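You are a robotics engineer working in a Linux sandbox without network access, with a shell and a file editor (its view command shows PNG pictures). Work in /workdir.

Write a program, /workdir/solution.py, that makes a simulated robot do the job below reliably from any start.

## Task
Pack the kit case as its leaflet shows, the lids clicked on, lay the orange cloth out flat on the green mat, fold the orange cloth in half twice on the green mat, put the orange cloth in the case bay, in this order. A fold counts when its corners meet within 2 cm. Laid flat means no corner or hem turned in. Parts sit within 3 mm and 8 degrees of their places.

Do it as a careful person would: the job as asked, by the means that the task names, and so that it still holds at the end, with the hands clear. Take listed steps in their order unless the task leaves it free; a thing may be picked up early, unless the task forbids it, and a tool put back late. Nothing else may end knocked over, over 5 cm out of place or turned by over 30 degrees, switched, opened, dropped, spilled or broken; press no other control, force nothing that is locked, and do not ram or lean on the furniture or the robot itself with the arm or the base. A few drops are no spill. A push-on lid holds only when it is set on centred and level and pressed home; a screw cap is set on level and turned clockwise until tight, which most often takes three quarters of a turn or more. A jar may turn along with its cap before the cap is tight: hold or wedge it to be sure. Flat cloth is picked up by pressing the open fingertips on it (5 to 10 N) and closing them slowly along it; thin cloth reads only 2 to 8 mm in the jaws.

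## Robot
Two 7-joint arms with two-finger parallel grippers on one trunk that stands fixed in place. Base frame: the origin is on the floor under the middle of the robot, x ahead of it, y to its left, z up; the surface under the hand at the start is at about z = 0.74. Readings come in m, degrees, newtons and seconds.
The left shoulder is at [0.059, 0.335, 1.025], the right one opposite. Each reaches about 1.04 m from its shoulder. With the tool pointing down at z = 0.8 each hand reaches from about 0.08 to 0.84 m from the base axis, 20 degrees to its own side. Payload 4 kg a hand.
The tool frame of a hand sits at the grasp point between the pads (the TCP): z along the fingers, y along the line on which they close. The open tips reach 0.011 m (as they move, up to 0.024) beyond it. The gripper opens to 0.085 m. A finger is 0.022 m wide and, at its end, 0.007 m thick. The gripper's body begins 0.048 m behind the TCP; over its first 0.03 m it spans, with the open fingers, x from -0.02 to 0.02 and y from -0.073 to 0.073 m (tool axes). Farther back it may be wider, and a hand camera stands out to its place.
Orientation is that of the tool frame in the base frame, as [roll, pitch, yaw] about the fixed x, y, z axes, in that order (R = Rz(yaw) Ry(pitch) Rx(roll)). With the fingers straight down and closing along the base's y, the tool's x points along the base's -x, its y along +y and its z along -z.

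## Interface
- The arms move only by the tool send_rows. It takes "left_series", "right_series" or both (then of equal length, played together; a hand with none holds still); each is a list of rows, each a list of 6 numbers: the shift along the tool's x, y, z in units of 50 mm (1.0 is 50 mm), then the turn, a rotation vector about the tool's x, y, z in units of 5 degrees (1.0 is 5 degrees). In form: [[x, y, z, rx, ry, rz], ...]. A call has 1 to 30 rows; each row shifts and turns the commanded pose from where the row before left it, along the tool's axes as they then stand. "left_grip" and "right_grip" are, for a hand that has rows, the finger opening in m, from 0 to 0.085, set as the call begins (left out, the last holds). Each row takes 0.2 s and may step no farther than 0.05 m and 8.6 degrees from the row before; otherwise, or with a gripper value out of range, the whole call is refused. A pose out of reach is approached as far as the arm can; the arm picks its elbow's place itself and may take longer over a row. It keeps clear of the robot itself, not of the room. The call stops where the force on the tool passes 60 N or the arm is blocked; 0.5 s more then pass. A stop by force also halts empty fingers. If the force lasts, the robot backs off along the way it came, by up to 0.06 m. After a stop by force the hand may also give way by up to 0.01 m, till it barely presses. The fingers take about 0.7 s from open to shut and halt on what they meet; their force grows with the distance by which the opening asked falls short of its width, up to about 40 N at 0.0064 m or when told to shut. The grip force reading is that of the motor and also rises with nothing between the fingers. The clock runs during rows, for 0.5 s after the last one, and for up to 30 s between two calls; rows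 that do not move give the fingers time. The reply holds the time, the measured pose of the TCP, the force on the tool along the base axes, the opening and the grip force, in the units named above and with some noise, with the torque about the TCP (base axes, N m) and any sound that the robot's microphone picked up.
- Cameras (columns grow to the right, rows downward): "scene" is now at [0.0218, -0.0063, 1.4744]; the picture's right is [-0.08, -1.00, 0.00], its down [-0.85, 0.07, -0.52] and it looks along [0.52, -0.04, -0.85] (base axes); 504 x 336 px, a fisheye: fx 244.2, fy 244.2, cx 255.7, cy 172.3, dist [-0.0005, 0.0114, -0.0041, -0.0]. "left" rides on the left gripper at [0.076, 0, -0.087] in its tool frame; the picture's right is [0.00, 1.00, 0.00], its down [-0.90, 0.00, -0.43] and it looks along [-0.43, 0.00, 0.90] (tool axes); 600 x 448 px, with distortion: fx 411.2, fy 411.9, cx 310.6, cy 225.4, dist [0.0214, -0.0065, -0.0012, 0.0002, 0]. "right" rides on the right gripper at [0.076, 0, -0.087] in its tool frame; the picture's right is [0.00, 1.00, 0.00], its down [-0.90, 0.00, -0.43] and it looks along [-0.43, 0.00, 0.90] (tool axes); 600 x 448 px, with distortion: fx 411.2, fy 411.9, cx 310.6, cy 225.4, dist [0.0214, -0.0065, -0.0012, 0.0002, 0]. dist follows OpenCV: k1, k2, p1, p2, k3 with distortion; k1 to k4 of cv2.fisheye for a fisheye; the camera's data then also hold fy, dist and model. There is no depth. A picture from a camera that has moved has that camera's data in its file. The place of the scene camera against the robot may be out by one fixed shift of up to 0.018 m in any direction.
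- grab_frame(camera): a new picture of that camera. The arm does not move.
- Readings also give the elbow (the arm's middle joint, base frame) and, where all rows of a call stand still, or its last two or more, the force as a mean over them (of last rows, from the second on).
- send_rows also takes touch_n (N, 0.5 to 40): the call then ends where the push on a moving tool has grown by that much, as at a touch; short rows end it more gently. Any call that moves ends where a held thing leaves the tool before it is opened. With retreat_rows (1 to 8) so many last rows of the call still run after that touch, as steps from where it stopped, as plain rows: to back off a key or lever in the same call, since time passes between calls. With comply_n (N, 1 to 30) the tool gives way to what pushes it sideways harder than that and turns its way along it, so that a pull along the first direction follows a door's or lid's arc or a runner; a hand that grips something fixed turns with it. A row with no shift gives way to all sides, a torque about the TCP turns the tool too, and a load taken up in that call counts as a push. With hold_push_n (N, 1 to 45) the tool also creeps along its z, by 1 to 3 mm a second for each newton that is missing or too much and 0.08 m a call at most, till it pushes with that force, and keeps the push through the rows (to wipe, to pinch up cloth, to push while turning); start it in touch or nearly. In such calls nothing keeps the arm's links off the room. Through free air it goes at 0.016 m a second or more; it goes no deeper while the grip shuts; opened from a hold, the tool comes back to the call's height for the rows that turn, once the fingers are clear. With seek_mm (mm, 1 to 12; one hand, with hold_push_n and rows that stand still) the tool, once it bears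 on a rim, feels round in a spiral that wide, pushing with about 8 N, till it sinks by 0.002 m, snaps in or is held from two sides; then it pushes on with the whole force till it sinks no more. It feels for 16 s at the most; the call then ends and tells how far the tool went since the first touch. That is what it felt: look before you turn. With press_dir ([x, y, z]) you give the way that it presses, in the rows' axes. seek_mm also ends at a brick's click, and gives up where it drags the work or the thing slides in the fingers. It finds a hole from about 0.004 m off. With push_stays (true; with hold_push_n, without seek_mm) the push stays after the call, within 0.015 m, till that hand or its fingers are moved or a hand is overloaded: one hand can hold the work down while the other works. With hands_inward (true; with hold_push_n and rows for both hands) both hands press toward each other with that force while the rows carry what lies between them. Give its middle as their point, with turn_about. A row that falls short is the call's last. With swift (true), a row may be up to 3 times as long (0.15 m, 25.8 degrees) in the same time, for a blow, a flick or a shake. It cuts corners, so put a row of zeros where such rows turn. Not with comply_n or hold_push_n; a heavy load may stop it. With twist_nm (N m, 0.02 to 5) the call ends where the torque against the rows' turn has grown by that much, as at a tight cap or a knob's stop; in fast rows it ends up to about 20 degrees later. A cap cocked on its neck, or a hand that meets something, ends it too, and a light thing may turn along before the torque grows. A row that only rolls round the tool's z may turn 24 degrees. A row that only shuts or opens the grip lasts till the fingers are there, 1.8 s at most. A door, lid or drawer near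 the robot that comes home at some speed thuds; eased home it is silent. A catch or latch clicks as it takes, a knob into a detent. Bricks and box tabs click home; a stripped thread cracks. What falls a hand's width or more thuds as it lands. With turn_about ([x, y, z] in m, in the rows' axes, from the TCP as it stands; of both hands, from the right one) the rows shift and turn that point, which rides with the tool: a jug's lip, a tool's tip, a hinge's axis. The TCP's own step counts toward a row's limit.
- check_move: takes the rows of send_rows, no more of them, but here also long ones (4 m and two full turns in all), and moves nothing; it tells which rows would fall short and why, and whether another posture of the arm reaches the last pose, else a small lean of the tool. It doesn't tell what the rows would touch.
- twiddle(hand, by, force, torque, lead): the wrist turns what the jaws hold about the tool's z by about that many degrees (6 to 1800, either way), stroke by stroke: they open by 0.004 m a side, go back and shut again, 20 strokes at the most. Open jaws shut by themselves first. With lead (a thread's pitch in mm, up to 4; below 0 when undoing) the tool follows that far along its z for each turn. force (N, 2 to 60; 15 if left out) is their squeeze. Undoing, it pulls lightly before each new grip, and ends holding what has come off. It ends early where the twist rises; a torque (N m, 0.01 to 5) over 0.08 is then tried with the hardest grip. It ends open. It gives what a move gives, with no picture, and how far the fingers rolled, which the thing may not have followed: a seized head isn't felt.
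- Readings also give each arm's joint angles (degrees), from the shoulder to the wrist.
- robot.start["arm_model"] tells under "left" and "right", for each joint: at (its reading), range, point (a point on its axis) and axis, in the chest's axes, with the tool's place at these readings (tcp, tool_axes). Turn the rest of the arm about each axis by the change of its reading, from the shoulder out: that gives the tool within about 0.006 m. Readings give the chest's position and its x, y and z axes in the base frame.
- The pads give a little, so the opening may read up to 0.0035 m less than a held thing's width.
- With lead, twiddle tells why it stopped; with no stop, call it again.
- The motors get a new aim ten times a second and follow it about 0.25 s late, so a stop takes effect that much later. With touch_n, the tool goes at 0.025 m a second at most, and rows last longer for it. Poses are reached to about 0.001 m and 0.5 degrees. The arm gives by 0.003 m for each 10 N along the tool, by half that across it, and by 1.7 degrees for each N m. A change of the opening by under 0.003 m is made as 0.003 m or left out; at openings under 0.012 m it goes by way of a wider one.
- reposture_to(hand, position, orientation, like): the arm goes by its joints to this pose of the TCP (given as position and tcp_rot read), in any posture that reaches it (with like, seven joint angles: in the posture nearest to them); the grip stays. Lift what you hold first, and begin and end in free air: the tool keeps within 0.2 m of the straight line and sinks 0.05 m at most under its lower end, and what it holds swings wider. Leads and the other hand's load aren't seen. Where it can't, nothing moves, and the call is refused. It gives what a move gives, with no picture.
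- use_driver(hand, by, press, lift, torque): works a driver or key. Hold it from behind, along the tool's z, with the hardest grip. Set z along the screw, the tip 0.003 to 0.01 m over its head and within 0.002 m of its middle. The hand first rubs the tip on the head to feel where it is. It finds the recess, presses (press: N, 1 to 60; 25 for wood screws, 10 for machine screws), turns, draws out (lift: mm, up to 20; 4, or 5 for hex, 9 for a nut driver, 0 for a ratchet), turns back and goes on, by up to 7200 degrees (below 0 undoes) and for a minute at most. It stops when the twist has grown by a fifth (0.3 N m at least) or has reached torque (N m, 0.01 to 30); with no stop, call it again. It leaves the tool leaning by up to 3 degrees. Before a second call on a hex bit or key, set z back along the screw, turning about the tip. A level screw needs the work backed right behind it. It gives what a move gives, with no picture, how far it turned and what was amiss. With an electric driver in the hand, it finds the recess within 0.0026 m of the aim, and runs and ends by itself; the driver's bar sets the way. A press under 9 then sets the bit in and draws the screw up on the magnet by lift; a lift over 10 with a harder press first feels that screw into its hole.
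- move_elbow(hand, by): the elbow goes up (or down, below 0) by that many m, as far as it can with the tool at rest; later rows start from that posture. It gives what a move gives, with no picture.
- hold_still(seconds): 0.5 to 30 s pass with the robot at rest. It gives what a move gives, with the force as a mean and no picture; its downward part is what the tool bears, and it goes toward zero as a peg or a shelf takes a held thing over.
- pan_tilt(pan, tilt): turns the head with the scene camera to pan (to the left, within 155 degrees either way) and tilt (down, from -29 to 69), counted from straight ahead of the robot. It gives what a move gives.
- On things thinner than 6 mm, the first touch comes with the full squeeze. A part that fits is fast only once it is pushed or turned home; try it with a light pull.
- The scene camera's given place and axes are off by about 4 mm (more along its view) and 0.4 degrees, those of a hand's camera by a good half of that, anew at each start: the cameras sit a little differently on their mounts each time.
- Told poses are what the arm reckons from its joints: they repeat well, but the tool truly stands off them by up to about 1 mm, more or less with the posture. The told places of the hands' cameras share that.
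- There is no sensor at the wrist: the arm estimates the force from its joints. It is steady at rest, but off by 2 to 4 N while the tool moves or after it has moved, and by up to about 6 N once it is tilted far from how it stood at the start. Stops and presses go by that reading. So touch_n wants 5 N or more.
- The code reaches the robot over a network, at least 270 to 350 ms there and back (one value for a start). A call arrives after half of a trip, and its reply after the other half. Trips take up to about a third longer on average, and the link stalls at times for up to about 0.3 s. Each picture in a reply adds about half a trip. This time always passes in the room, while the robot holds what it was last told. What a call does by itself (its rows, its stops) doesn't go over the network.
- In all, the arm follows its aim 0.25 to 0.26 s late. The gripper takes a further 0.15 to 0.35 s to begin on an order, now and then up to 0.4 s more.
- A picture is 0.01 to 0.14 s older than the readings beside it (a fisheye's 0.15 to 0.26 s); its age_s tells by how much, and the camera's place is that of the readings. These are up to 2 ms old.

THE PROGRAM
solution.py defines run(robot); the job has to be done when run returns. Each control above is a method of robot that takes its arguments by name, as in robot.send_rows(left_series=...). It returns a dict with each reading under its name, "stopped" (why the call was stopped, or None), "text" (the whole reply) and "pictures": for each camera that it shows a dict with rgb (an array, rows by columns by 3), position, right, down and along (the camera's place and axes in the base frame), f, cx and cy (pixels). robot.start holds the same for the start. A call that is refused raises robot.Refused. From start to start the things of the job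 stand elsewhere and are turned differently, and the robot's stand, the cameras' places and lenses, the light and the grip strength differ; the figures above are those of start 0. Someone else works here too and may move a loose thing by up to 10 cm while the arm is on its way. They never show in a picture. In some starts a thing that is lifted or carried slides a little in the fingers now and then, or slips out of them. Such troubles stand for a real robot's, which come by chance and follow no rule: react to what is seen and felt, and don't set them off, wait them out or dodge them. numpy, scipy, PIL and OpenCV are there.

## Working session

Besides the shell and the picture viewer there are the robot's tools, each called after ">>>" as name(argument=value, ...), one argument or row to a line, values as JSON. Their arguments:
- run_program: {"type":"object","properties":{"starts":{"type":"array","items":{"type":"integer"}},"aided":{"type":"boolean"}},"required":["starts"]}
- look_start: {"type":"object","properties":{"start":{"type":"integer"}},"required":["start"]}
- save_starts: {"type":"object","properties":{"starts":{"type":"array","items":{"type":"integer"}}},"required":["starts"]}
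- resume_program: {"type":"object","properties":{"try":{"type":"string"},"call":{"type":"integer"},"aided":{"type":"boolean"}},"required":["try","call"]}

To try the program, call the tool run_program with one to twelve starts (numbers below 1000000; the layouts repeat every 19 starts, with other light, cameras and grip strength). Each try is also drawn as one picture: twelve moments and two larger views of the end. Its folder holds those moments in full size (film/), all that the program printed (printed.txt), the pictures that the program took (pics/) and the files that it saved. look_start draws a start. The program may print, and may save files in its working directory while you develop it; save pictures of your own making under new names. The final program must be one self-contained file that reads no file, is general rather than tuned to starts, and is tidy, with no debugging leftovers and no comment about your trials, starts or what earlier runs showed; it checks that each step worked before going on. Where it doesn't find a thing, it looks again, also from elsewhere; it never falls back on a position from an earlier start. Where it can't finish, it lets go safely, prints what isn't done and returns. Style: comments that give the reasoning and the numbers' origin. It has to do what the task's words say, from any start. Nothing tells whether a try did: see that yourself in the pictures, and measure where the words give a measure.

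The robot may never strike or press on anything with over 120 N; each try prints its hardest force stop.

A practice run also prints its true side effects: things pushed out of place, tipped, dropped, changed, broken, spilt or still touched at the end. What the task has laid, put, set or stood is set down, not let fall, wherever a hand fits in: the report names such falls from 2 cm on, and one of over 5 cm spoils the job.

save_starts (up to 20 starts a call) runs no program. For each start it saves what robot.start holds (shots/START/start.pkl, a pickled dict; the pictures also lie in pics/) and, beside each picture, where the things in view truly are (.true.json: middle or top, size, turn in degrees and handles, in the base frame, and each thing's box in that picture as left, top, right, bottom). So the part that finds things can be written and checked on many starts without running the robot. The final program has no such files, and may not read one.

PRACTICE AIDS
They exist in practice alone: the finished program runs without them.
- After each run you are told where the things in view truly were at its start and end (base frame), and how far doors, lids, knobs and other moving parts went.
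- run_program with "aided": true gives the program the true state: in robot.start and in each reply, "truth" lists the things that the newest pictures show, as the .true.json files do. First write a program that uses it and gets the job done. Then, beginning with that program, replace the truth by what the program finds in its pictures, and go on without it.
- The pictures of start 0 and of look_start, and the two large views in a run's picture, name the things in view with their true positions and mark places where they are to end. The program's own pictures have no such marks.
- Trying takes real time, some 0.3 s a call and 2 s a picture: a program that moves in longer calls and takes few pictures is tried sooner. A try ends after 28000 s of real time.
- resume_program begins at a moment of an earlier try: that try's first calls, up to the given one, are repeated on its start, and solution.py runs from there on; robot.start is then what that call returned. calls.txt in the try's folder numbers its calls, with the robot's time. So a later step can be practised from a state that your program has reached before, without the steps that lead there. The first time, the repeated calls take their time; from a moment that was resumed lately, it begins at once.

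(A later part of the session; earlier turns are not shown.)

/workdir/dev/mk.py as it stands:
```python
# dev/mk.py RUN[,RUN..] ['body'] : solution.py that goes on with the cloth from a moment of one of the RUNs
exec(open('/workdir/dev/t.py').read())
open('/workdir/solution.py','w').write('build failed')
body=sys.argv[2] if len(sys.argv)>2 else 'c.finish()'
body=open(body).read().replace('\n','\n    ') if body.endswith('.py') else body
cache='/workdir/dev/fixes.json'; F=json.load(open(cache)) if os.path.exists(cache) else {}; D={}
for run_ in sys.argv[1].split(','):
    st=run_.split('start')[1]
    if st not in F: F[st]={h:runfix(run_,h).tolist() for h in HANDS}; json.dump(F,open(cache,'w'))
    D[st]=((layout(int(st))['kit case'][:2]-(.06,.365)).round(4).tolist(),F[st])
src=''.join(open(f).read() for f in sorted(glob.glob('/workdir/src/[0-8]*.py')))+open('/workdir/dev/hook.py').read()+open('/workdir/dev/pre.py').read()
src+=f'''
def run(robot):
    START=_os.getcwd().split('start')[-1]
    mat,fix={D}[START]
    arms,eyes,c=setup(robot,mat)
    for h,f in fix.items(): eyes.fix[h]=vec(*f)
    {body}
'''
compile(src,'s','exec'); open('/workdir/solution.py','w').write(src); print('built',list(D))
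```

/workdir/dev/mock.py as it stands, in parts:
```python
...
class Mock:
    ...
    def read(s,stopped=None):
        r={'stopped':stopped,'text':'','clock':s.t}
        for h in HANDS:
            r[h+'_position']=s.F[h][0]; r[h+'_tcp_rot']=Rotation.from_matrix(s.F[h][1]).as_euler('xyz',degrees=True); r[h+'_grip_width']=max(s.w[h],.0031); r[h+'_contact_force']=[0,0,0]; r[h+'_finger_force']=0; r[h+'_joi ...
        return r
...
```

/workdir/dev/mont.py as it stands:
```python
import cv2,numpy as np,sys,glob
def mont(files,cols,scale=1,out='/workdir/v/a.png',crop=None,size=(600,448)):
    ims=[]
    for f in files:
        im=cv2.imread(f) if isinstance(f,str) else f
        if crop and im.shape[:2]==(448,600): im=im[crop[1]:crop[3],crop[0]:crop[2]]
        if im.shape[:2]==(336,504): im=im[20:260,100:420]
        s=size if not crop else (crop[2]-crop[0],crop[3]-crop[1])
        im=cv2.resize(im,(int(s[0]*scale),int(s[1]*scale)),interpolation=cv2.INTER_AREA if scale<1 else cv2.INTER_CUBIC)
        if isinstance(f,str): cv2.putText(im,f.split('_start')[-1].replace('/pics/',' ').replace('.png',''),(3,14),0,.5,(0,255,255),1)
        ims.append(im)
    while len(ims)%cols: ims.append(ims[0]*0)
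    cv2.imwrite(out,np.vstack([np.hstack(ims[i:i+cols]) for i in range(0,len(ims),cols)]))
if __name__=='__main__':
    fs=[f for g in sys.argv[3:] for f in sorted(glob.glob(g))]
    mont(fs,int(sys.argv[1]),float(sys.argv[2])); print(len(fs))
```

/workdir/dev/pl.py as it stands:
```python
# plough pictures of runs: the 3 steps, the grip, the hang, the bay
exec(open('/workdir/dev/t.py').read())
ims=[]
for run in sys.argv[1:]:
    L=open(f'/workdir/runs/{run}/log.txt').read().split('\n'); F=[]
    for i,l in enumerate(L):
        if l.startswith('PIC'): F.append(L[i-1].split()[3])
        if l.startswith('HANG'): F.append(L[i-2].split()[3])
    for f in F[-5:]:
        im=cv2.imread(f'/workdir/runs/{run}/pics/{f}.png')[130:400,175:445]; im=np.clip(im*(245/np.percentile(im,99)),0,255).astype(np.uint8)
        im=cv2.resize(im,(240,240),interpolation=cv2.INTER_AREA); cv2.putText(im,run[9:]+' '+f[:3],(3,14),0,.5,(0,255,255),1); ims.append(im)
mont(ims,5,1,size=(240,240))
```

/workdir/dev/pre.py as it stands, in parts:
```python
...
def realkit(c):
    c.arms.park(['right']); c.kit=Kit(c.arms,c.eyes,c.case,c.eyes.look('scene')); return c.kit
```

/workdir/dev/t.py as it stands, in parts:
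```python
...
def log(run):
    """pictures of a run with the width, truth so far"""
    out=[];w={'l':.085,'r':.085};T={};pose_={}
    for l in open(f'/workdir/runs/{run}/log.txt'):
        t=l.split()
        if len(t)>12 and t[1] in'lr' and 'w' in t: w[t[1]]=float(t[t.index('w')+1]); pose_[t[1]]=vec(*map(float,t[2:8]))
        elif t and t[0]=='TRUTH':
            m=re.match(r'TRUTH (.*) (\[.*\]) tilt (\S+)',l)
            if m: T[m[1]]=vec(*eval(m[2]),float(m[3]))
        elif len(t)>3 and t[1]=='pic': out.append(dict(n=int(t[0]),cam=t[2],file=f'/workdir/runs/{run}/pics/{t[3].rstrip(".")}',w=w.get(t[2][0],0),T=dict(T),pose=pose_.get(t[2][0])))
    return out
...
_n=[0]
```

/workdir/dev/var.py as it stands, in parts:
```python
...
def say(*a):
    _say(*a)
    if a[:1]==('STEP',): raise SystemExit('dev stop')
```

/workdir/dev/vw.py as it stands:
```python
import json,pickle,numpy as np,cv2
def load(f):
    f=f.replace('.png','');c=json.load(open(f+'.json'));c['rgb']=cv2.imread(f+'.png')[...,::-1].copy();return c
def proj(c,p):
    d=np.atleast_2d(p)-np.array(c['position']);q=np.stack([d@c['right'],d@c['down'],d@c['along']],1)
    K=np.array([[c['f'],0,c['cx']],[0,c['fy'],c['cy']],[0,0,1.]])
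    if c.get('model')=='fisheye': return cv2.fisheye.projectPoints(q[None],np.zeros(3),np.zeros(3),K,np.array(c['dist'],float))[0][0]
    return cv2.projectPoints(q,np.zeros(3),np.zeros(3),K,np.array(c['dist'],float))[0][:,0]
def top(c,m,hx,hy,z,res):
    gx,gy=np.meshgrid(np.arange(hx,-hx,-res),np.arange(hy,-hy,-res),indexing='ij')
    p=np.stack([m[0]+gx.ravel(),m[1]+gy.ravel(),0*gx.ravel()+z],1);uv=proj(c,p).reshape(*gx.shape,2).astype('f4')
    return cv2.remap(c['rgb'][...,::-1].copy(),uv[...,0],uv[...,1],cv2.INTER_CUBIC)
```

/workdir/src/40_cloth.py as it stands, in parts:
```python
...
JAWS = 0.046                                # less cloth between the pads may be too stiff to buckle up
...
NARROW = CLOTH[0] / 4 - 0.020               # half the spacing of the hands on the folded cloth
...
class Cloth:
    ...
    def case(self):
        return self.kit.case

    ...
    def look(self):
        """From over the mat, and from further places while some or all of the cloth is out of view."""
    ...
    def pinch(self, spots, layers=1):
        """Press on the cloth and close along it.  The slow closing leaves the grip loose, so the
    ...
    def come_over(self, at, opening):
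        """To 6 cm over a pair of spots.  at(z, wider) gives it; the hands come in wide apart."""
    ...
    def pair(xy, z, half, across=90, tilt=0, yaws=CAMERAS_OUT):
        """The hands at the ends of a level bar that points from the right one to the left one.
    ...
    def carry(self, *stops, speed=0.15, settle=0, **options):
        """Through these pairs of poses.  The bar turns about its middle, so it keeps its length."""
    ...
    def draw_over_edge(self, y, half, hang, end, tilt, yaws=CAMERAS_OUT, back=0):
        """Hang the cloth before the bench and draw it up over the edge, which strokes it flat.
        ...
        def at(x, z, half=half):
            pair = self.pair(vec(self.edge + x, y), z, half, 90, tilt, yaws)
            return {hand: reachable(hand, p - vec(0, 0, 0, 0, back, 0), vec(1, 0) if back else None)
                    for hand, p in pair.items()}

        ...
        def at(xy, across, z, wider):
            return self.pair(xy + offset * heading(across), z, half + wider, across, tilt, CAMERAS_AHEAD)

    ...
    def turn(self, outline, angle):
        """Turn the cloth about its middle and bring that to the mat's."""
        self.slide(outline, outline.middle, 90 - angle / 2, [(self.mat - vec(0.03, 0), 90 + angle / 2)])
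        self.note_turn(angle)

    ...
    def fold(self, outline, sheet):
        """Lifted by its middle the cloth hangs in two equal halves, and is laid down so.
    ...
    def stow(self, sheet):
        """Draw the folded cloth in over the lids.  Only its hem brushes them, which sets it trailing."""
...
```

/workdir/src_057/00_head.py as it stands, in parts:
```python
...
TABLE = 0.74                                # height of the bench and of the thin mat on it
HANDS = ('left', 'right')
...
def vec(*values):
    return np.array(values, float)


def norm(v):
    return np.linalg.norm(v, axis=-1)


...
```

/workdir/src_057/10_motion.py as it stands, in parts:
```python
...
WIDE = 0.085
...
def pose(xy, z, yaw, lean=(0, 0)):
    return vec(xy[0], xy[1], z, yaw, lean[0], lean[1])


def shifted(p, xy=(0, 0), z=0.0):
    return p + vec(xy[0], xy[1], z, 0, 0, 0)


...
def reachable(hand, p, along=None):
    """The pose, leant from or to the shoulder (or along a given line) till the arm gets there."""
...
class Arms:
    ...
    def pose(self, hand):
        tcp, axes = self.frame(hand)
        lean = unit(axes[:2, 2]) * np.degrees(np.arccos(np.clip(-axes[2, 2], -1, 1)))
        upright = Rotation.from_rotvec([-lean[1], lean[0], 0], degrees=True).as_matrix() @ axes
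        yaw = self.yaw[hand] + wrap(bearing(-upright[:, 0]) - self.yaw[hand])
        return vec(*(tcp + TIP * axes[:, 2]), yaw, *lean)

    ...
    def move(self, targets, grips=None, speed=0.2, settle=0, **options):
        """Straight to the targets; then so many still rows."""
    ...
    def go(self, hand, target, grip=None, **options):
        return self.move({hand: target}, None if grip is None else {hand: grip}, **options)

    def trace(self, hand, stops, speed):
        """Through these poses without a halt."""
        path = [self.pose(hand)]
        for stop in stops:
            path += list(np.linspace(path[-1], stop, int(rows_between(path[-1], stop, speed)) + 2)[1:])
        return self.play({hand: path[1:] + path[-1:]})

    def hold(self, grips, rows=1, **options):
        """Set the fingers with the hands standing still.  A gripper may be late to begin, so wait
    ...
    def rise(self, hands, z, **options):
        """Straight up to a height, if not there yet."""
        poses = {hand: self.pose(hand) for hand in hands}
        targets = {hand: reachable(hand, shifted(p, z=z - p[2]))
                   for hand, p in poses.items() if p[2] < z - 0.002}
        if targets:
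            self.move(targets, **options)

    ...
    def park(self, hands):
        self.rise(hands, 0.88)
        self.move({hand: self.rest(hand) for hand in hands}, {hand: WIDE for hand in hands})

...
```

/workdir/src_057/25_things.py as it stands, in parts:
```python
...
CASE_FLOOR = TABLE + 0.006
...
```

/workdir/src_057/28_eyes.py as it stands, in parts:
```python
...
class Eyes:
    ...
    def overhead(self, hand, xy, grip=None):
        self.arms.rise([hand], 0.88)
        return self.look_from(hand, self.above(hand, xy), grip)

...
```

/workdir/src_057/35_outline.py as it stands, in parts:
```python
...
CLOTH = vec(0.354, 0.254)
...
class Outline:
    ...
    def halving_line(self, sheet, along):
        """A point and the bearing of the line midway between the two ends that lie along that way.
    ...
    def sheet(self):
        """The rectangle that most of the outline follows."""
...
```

View /workdir/v/a.png

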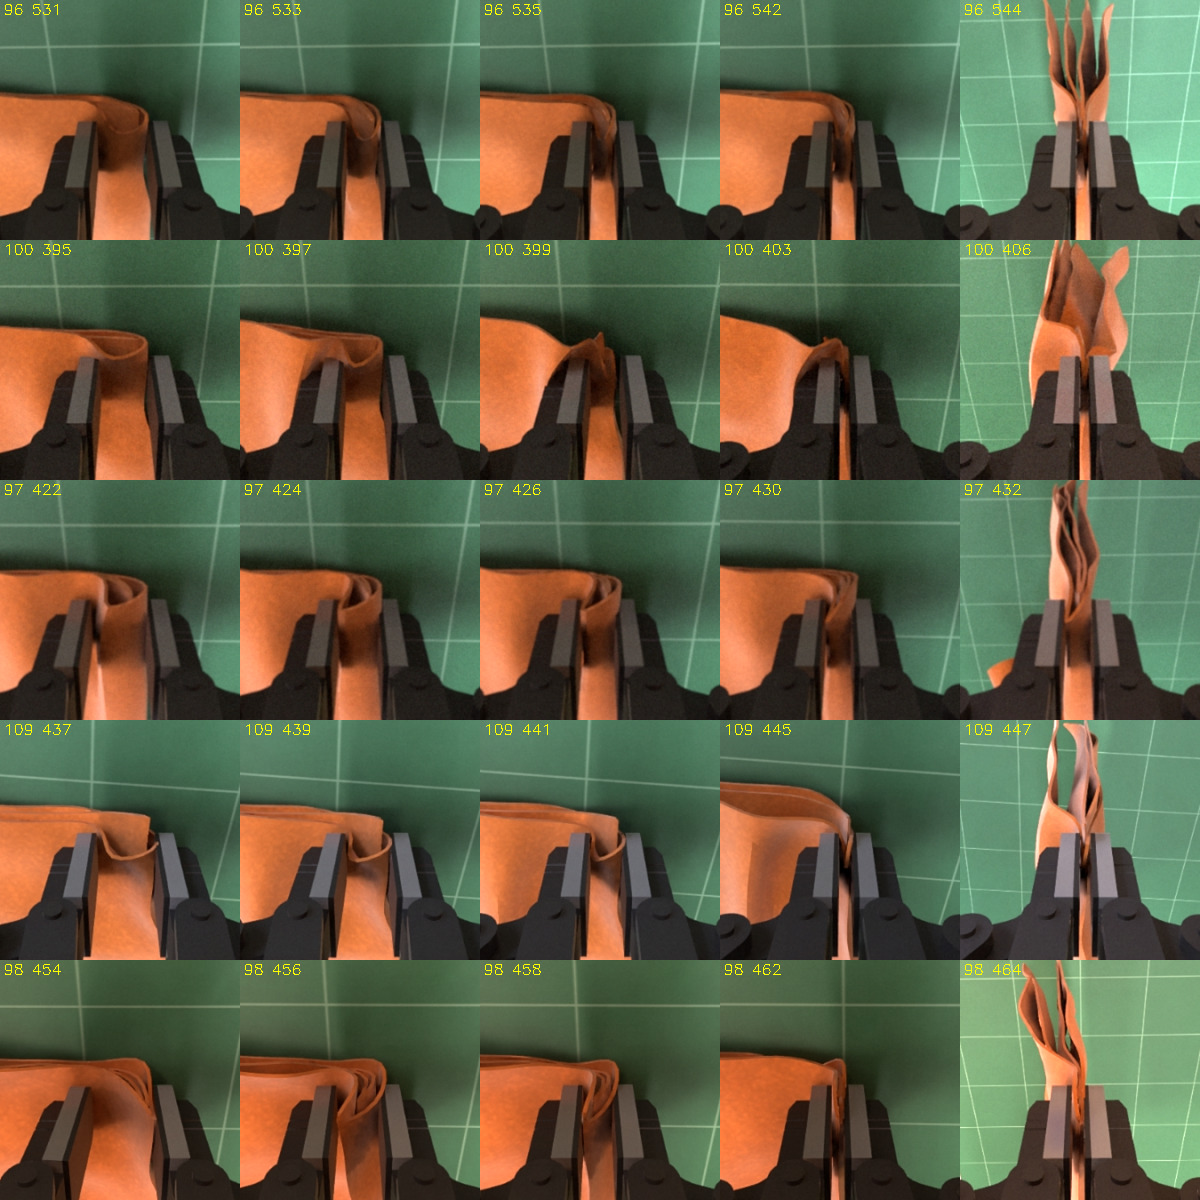

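```bash
cd /workdir; cat > dev/ph.py <<'EOF'
# true corners (mm, relative to their mean at each picture) from the last fold on
exec(open('/workdir/dev/t.py').read())
for run in sys.argv[1:]:
    rows=[];P=None
    for l in open(f'/workdir/runs/{run}/log.txt'):
        w=l.split()
        if len(w)>12 and w[1]=='l': P=vec(*map(float,w[2:5]))
        if len(w)>3 and w[1]=='pic' and '[[' in l: rows.append((int(w[0]),np.array(eval(l[l.index('[['):l.index(']]')+2])),P))
    rows=[r for r in rows if r[0]>230 and np.ptp(r[1],axis=0).max()<.06]
    order=np.argsort(rows[0][1][:,1]*0+np.arange(4))
    print(run)
    for n,C,P in rows:
        o=P if norm(P-C.mean(0))<.15 else np.r_[C[:,:2].min(0),.74]
        print('  ',n,'hand' if o is P else '    ',' | '.join('%4.0f %4.0f %4.0f'%tuple((c-o)*1000) for c in C))
EOF
python dev/ph.py 059_start{96,100,97,109,98,103}; tail -30 runs/057_start57/log.txt | grep "pic right" | cut -c1-200
```

```text
059_start96
   464         8    3    1 |   16    8   10 |    0    0    3 |    3    0    2
   478 hand -109   25   -3 | -102   29    6 | -117   22   -1 | -114   23   -2
   480 hand -105   24   -3 |  -98   28    7 | -114   22   -1 | -111   22   -2
   482 hand -103   25   -3 |  -95   28    7 | -111   22   -1 | -109   23   -2
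   489 hand -102   23   -5 |  -95   27    4 | -110   21   -3 | -107   21   -4
   491 hand   19   13 -113 |  -21   25  -94 |   -7   17 -115 |    3   15 -118
   492 hand   20   13 -113 |  -19   25  -94 |   -2   17 -115 |   10   15 -117
   504         6    0    7 |   16    9   16 |    1    2   10 |    0    0    9
059_start100
   332         2    2    6 |    7    0    1 |    3    2    2 |    0    0    3
   346 hand -108   26    1 | -108   20   -4 | -112   22   -3 | -115   20   -2
   348 hand  -97   29    2 | -110   18   -4 | -114   20   -3 | -117   17   -2
   350 hand  -86   31   -3 | -110   15   -3 | -115   16   -2 | -118   14   -1
   354 hand  -83   31   -7 | -104   15   -7 | -110   16   -6 | -112   15   -5
   356 hand  -11   36  -82 |   26    8 -112 |   -5    9 -117 |  -11   15 -112
   357 hand  -12   36  -82 |   26    8 -112 |   -5    9 -116 |  -11   15 -112
   369        17   14   10 |    6    2    7 |    3    4    9 |    0    0    9
059_start97
   359         3    3    2 |    0    0    3 |   23   12    6 |    5    2    1
   373 hand -109   20   -2 | -113   17   -1 |  -94   28    2 | -107   19   -3
   375 hand -107   20   -3 | -110   17   -2 |  -91   28    2 | -105   19   -4
   377 hand -104   20   -3 | -107   17   -2 |  -89   27    2 | -102   19   -4
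   381 hand -105   20   -6 | -109   18   -5 |  -91   26    1 | -103   19   -7
   383 hand   -1   18 -114 |   -7   11 -114 |  -11   20  -92 |    6   16 -114
   384 hand    1   16 -114 |   -5   11 -115 |   -8   19  -92 |    5   16 -114
   396         2    4    9 |    0    0   10 |   19    8   14 |    2    4    7
059_start109
   374         9    5    8 |   15    4    1 |    5    6    2 |    0    0   12
   388 hand -104   15    4 |  -99   13   -3 | -109   16   -2 | -113   10    7
   390 hand -101   16    2 | -100   12   -3 | -110   13   -2 | -113    8    9
   392 hand  -99   16    1 |  -98   12   -4 | -108   13   -3 | -111    7    8
   396 hand  -93   23   -7 |  -96   17  -11 | -106   19  -10 | -109   13    1
   398 hand  -16   24  -89 |    2    7 -113 |   -0   14 -115 |  -13   11 -110
   399 hand   -9   24  -89 |    7    7 -113 |    6   14 -115 |   -8   11 -111
   411        15    8   12 |    7    1    7 |    4    5    9 |    0    0   21
059_start98
   390         0    2    7 |    2    0    3 |    3    3    1 |   21    9    7
   404 hand -104   20    3 | -102   18   -1 | -100   21   -3 |  -82   26    3
   406 hand -101   21    2 |  -98   18   -2 |  -96   22   -4 |  -78   26    2
   408 hand -100   19    2 |  -98   17   -2 |  -96   20   -4 |  -78   25    2
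   412 hand -106   14   -1 | -104   12   -5 | -103   15   -7 |  -77   21   -2
   414 hand  -30   14 -108 |  -12   12 -115 |  -11   17 -116 |  -22   20  -73
   415 hand  -30   14 -109 |  -10   11 -115 |   -9   17 -117 |  -22   20  -74
   427         1    4   13 |    0    0   10 |    0    7    8 |   31   13   12
059_start103
   352        15   14    1 |    6    0    6 |    0    0    2 |    1    4    1
   366 hand  -94   27   -3 | -104   13    1 | -110   14   -2 | -109   17   -3
   368 hand  -91   28   -4 | -102   13    0 | -108   14   -3 | -106   18   -4
   370 hand  -89   29   -5 | -103   12   -1 | -107   16   -4 | -104   20   -5
   377 hand  -90   28   -8 | -105    7   -5 | -108   15   -7 | -105   19   -8
   379 hand   12   18 -111 |  -16    1 -110 |   -0   11 -118 |   14   14 -114
   380 hand   15   17 -111 |  -12    1 -111 |    3   11 -119 |   18   14 -115
   392        13   24    7 |    5    0   11 |    0   14    9 |    0   17    7
```

```bash
cd /workdir; cat dev/z6.py; for r in 046 050 053 054 055 056; do echo $r; grep -h "NOTE\|GRIP" runs/${r}_*/log.txt | cut -c1-150; done
```

```text
def state():
    o=c.look(); s=o.sheet(); say('SHEET', round(o.area / CLOTH.prod(), 3), s.xy.round(4), round(s.yaw, 1), s.size.round(4), round(s.flaw, 4)); return o,s
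def C(): eyes.look('right'); return vec(*TRUTH['orange cloth']['own_corners'])
o,s=state(); way=heading(s.yaw); side=heading(s.yaw+90); L='left'
arms.go('right',reachable('right',pose(s.xy-side*.22,.86,-270,(0,40))))
for off,opening,mid,lift in [(0,.06,.03,.003),(-.08,.06,.03,0),(.08,.05,.024,.003),(-.04,.07,.036,.003),(.04,.06,.03,.006)]:
    xy=s.xy+off*way-side*(s.size[1]/2-.02)
    arms.move({'right':reachable('right',pose(xy-side*.10,.778,-270+s.yaw,40*side)),L:reachable(L,pose(xy,.80,270+s.yaw),side)})
    C0=C(); out=[]
    def note():
        d=(C()-C0)[:,:2]@way*1000; out.append('w%.1f/%.0fN far %.0f,%.0f near %.0f,%.0f'%(arms.width(L)*1e3,arms.readings['left_finger_force'],*-d[[0,3]],*d[[1,2]]))
    c.press_on({L:reachable(L,pose(xy,TABLE,270+s.yaw),side)},opening)
    arms.hold({L:mid},2,hold_push_n=PRESS); note()
    if lift: arms.go(L,shifted(arms.pose(L),z=lift+.0025))
    else: arms.hold({L:.009},2,hold_push_n=PRESS)
    arms.hold({L:0},2); note()
    low=arms.pose(L); arms.go(L,reachable(L,shifted(low,z=.03)),0,speed=.06); note()
    say('NOTE',off,opening,mid,lift,' | '.join(out))
    arms.go(L,pose(low[:2],.7435,low[3],low[4:]),speed=.06)
    arms.hold({L:opening+.004},3,hold_push_n=PRESS)
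    arms.rise([L],.79,speed=.1)
state()
046
NOTE 9 0.055 w38.1/36.6 far 8,8 near 11,11 | w24.4/24.1 far 15,15 near 17,17 | w6.3/10.0 far 24,19 near 27,21 | w3.3/4.1 far 24,19 near 31,22 | w3.3/4
NOTE 16 0.055 w11.5/5.6 far 25,21 near 29,29 | w3.3/3.7 far 25,21 near 28,29 | w3.3/3.7 far 26,21 near 21,22
NOTE 9 0.04 w7.0/8.1 far 12,12 near 19,18 | w3.7/3.7 far 14,13 near 20,18 | w3.7/3.7 far 19,16 near 17,15
NOTE 16 0.04 w8.5/8.1 far 11,11 near 21,21 | w3.7/3.7 far 14,14 near 22,21 | w3.7/3.7 far 20,18 near 17,17
NOTE 5 0.04 w6.3/6.7 far 14,13 near 18,17 | w3.3/3.7 far 17,15 near 17,16 | w3.3/3.7 far 21,19 near 18,16
NOTE 9 0.055 w6.3/6.3 far 24,19 near 25,21 | w3.3/3.3 far 25,20 near 28,22 | w3.3/3.3 far 24,20 near 19,16
NOTE 25 0.055 w9.2/9.2 far 20,23 near 28,30 | w3.3/3.3 far 27,29 near 31,31 | w3.3/3.3 far 30,29 near 27,27
050
NOTE 0 0.06 0.03 0.003 w29.6/0N far 19,18 near 20,18 | w4.4/15N far 36,36 near 45,37 | w4.4/14N far 41,39 near 51,42
NOTE -0.08 0.06 0.03 0 w29.6/1N far -4,-3 near 13,19 | w4.1/10N far -4,-4 near 19,18 | w4.1/10N far -5,-4 near 18,23
NOTE 0.08 0.05 0.024 0.003 w21.8/1N far 12,11 near -1,-2 | w3.7/43N far 25,24 near 1,-1 | w3.7/42N far 30,34 near 5,-0
NOTE -0.04 0.07 0.036 0.003 w35.9/1N far 11,11 near 15,18 | w4.1/9N far 12,11 near 26,31 | w3.7/8N far 12,11 near 35,49
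NOTE 0.04 0.06 0.03 0.006 w29.2/2N far 5,6 near -0,-1 | w10.4/37N far 10,10 near 3,-1 | w10.0/36N far 23,19 near 1,-2
053
NOTE [0.0092, 0.0085] [-18.  22.  21. -16.]
NOTE [0.0033, 0.0085] [-18.  20.  21. -16.]
GRIP bad [0.0033, 0.0085]
NOTE [0.0081, 0.0059] [-17.  25.  23. -13.]
NOTE [0.0081, 0.0059] [-17.  25.  23. -13.]
GRIP bad [0.0081, 0.0059]
054
GRIP [0.0024, 0.0024]
NOTE [0.0084, 0.008] [-13.  25.  25. -14.]
NOTE [0.0084, 0.008] [-13.  25.  25. -14.]
GRIP bad [0.0084, 0.008]
NOTE [0.0109, 0.0073] [-12.  30.  30. -12.]
NOTE [0.0035, 0.0073] [-12.  29.  30. -12.]
GRIP bad [0.0035, 0.0073]
055
NOTE [0.0081, 0.0089] [-18.  20.  20. -18.]
NOTE [0.0033, 0.003] [-18.  17.  16. -15.]
GRIP [0.0033, 0.003]
GRIP [0.0044]
056
GRIP [0.0024, 0.0024]
NOTE [0.0088, 0.0084] [-6. 30. 29. -8.]
NOTE [0.0032, 0.0024] [-11.  23.  22. -13.]
GRIP bad [0.0032, 0.0024]
NOTE [0.0077, 0.0088] [-22.  27.  26. -15.]
NOTE [0.0073, 0.0049] [-30.  24.  24. -20.]
GRIP bad [0.0073, 0.0049]
```

```bash
cd /workdir; sed -i "/say('PIC'/d; /say('HANG'/d" src/40_cloth.py; cat > dev/z9.py <<'EOF'
globals()['MAX_REAL']=1500
def state():
    o=c.look(); s=o.sheet(); say('SHEET', round(o.area / CLOTH.prod(), 3), s.xy.round(4), round(s.yaw, 1), s.size.round(4), round(s.flaw, 4)); return o,s
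ORD=[None]
def note(tag,cam='left'):
    eyes.look(cam); C=vec(*TRUTH['orange cloth']['own_corners'])*1000
    if ORD[0] is None: return C/1000
    C=C[ORD[0]]; m=C[1:3].mean(0)
    say('NOTE',_n[0],'%-12s'%tag,'at %.0f %.0f %.0f'%tuple(m),' | '.join('%3.0f %3.0f %3.0f'%tuple(p-m) for p in C),'top %.0f'%(TRUTH['orange cloth']['top_z']*1000-740),'spread %.0f'%norm(C[:,None]-C).max()); return C/1000
o,s=state(); c.fold(o,s); o,s=state(); c.turn(o,-(s.yaw%180)); o,s=state()
C=note(''); near=sorted(np.argsort(C[:,0])[:2],key=lambda i:-C[i,2]); far=sorted(np.argsort(C[:,0])[2:],key=lambda i:C[i,2]); ORD[0]=near+far
c.doubts=2; xy,across=o.halving_line(s,s.yaw); note('flat')
c.pinch(c.come_over(lambda z, wider: c.pair(xy, z, NARROW + wider, across, 6), JAWS),2); note('pinched')
c.carry(c.pair(xy,.897,NARROW,across,6),settle=2); note('hang')
y=mat[1]+.07; at=c.draw_over_edge(y,NARROW,.127,.157,6,back=35); c.carry(at(.157,.755),speed=.08,settle=1); note('laid')
arms.hold(dict.fromkeys(HANDS,.025),2); note('open')
arms.move({h:reachable(h,shifted(arms.pose(h),(.04,0),.004),vec(1,0)) for h in HANDS},speed=.04); note('swept')
arms.rise(HANDS,.82); arms.park(['right']); C=note('clear')
def P(x,y,z,lean=0): return reachable('left',pose((x,y),z,270,(lean,0)),vec(1,0))
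def brush(C,h,lean=25,base=TABLE,a=.145,b=.065):
    x,y=C[1:3,0].mean(),C[1:3,1].mean()-.02
    arms.go('left',P(x+a,y,base+.035,lean),0,speed=.15)
    arms.trace('left',[P(x+a,y,base+h,lean),P(x+b,y,base+h,lean),P(x+b-.005,y,base+.035,lean)],.04)
    return note(f'brush {h} {lean}')
def spoil(C):
    x,y=C[1:3,0].mean(),C[1:3,1].mean()-.02
    arms.go('left',P(x+.09,y,.775,25),0,speed=.15)
    arms.trace('left',[P(x+.09,y,.7485,0),P(x+.14,y,.7485,0),P(x+.14,y,.775,0)],.04)
    return note('spoil')
def jog(C,gap=.120):
    x,y=C[:,0].min()-.004,C[1:3,1].mean()-.015
    R=lambda x,z:reachable('right',pose((x-.007,y),z,-270,(0,32)),vec(0,1))
    arms.move({'left':P(x+.16,y,.80),'right':R(x,.80)},dict.fromkeys(HANDS,0),speed=.2)
    arms.move({'left':P(x+.16,y,.7412),'right':R(x,.7465)},speed=.08,settle=1)
    arms.go('left',P(x+gap+.007,y,.7412),speed=.025,settle=1); note('jogging')
    arms.move({'left':P(x+.14,y,.80),'right':R(x-.01,.80)},speed=.08); arms.go('right',shifted(arms.pose('right'),(-.03,-.15),.08)); return note('jog')
C=jog(C)
for h in (.011,.009,.007): C=brush(C,h)
C=spoil(C); C=brush(C,.009,0); C=brush(C,.007,0)
o,s=state(); k=realkit(c); c.doubts=2
top=c.topple
def spy(*a):
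    note('bay laid'); top(*a)
c.topple=spy; car=c.take_folded
def spy2(s):
    note('before','right'); b=car(s); note('bay hang'); return b
c.take_folded=spy2; c.stow(s); C=note('bay')
x0=c.case.at(vec(-.060,0))[0]; y=C[1:3,1].mean()-.025
arms.go('left',P(x0+.160,y,.80),0); arms.trace('left',[P(x0+.160,y,.748),P(x0+.128,y,.748)],.03); note('wall jog'); arms.rise(['left'],.80); C=note('after')
C=brush(C,.009,15,CASE_FLOOR); eyes.overhead('left',c.case.xy,WIDE)
EOF
python dev/mk.py 047_start87 dev/z9.py
```

```text
built ['87']
```

>>> resume_program(
  try="047_start87",
  call=262,
  aided=true,
)

```text
start 87: the program crashed; ended at 721 s after 82 calls; force stops 0; side effects: hk cloth on the floor; picture: runs/060_start87/film.png
truly, at the start (base frame, m): red parts pot middle [0.528, 0.214, 0.761], turned 57.0 degrees; yellow parts pot middle [0.546, 0.348, 0.761], turned -93.0 degrees; blue parts pot middle [0.58, 0.284, 0.761], turned -90.0 degrees; dark pusher middle [0.566, 0.15, 0.768], turned 63.0 degrees; red pot lid middle [0.47, 0.31, 0.748], turned -169.0 degrees; yellow pot lid middle [0.526, 0.034, 0.748], turned 76.0 degrees; blue pot lid middle [0.473, 0.395, 0.748], turned -108.0 degrees; orange cloth middle [0.778, -0.089, 0.761], its own corners [[0.681, -0.073, 0.759], [0.744, -0.186, 0.742], [0.75, -0.146, 0.745], [0.816, 0.002, 0.741]], 22% lying open; green mat top [0.685, -0.115, 0.74], turned -90.0 degrees; case bay top [0.771, 0.25, 0.746], turned -90.0 degrees; kit case middle [0.745, 0.25, 0.755], turned -90.0 degrees; black lock pack middle [0.645, 0.52, 0.748], turned -86.0 degrees
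truly, at the end (base frame, m): red parts pot middle [0.657, 0.335, 0.767], turned 59.0 degrees; yellow parts pot middle [0.657, 0.275, 0.767], turned -160.0 degrees; blue parts pot middle [0.657, 0.215, 0.767], turned -168.0 degrees; dark pusher middle [0.657, 0.159, 0.774], turned 12.0 degrees; red pot lid middle [0.657, 0.335, 0.79], turned -170.0 degrees; yellow pot lid middle [0.657, 0.275, 0.79], turned 75.0 degrees; blue pot lid middle [0.657, 0.215, 0.79], turned -108.0 degrees; orange cloth middle [0.453, -0.075, 0.017], its own corners [[0.452, -0.066, 0.001], [0.571, -0.039, 0.001], [0.531, -0.1, 0.001], [0.527, -0.104, 0.001]], 25% lying open; green mat top [0.685, -0.115, 0.74], turned -90.0 degrees; case bay top [0.771, 0.25, 0.746], turned -90.0 degrees; kit case middle [0.745, 0.251, 0.755], turned -90.0 degrees
Traceback (most recent call last):
  File "solution.py", line 1763, in run
    C=spoil(C); C=brush(C,.009,0); C=brush(C,.007,0)
  File "solution.py", line 1751, in spoil
    arms.go('left',P(x+.09,y,.775,25),0,speed=.15)
    ~~~~~~~^^^^^^^^^^^^^^^^^^^^^^^^^^^^^^^^^^^^^^^
  File "solution.py", line 195, in go
    return self.move({hand: target}, None if grip is None else {hand: grip}, **options)
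           ~~~~~~~~~^^^^^^^^^^^^^^^^^^^^^^^^^^^^^^^^^^^^^^^^^^^^^^^^^^^^^^^^^^^^^^^^^^^
  File "solution.py", line 192, in move
    return self.play(paths, grips, **options)
           ~~~~~~~~~^^^^^^^^^^^^^^^^^^^^^^^^^
  File "solution.py", line 182, in play
    raise Trouble('a hand fell short of its pose')
<run_path>.Trouble: a hand fell short of its pose
```

```bash
cd /workdir; ls runs | tail -5; grep -h "NOTE\|GRIP\|SHEET" runs/060_start87/log.txt | cut -c1-260; tail -20 runs/060_start87/printed.txt | cut -c1-260
```

```text
059_start96
059_start97
059_start98
059_start99
060_start87
SHEET 1.005 [ 0.6578 -0.1141] 0.2 [0.354  0.2551] 0.0078
GRIP [0.0024, 0.0084]
SHEET 0.508 [ 0.5728 -0.0845] 88.8 [0.2567 0.178 ] 0.0025
SHEET 0.505 [ 0.6552 -0.113 ] 0.8 [0.2561 0.1771] 0.0042
NOTE 39 flat         at 658 -26 741 -128  -3   1 | -126  -2   0 | 126   2   0 | 122  -1   3 top 13 spread 255
GRIP [0.0032, 0.0038]
NOTE 50 pinched      at 659 -25 741 -108   2   2 | -108   1   0 | 108  -1   0 | 104  -4   3 top 34 spread 216
NOTE 52 hang         at 660 -28 787 -18   2   6 | -12  -0   3 |  12   0  -3 |  22  -4   5 top 175 spread 40
NOTE 57 laid         at 493 42 744   1  -1   2 |   0  -1   2 |   0   1  -2 |   5   1  -4 top 31 spread 7
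NOTE 59 open         at 492 42 744   0  -1   2 |   0  -1   1 |   0   1  -1 |   5   1  -3 top 22 spread 7
NOTE 61 swept        at 492 42 744   0  -1   3 |   0  -1   1 |   0   1  -1 |   5   1  -3 top 24 spread 8
NOTE 65 clear        at 492 42 744   0  -1   3 |   0  -1   1 |   0   1  -1 |   5   1  -3 top 24 spread 8
NOTE 69 jogging      at 492 42 744   0  -0   3 |   0  -2   1 |   0   2  -1 |   5   0  -3 top 28 spread 8
NOTE 72 jog          at 492 42 744   0  -0   3 |   0  -2   1 |   0   2  -1 |   5   0  -3 top 25 spread 8
NOTE 75 brush 0.011 25 at 439 9 744   1  -1   3 |   0  -1   1 |   0   1  -1 |   5   3  -3 top 26 spread 8
NOTE 78 brush 0.009 25 at 419 -62 671  -5   4   7 |  -4  -1   2 |   4   1  -2 |  13   8  -1 top 16 spread 20
NOTE 81 brush 0.007 25 at 529 -102 1 -77  36   0 |  -2  -2   0 |   2   2   0 |  42  63   0 top -683 spread 122
Traceback (most recent call last):
  File "solution.py", line 1763, in run
    C=spoil(C); C=brush(C,.009,0); C=brush(C,.007,0)
  File "solution.py", line 1751, in spoil
    arms.go('left',P(x+.09,y,.775,25),0,speed=.15)
    ~~~~~~~^^^^^^^^^^^^^^^^^^^^^^^^^^^^^^^^^^^^^^^
  File "solution.py", line 195, in go
    return self.move({hand: target}, None if grip is None else {hand: grip}, **options)
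           ~~~~~~~~~^^^^^^^^^^^^^^^^^^^^^^^^^^^^^^^^^^^^^^^^^^^^^^^^^^^^^^^^^^^^^^^^^^^
  File "solution.py", line 192, in move
    return self.play(paths, grips, **options)
           ~~~~~~~~~^^^^^^^^^^^^^^^^^^^^^^^^^
  File "solution.py", line 182, in play
    raise Trouble('a hand fell short of its pose')
<run_path>.Trouble: a hand fell short of its pose
```

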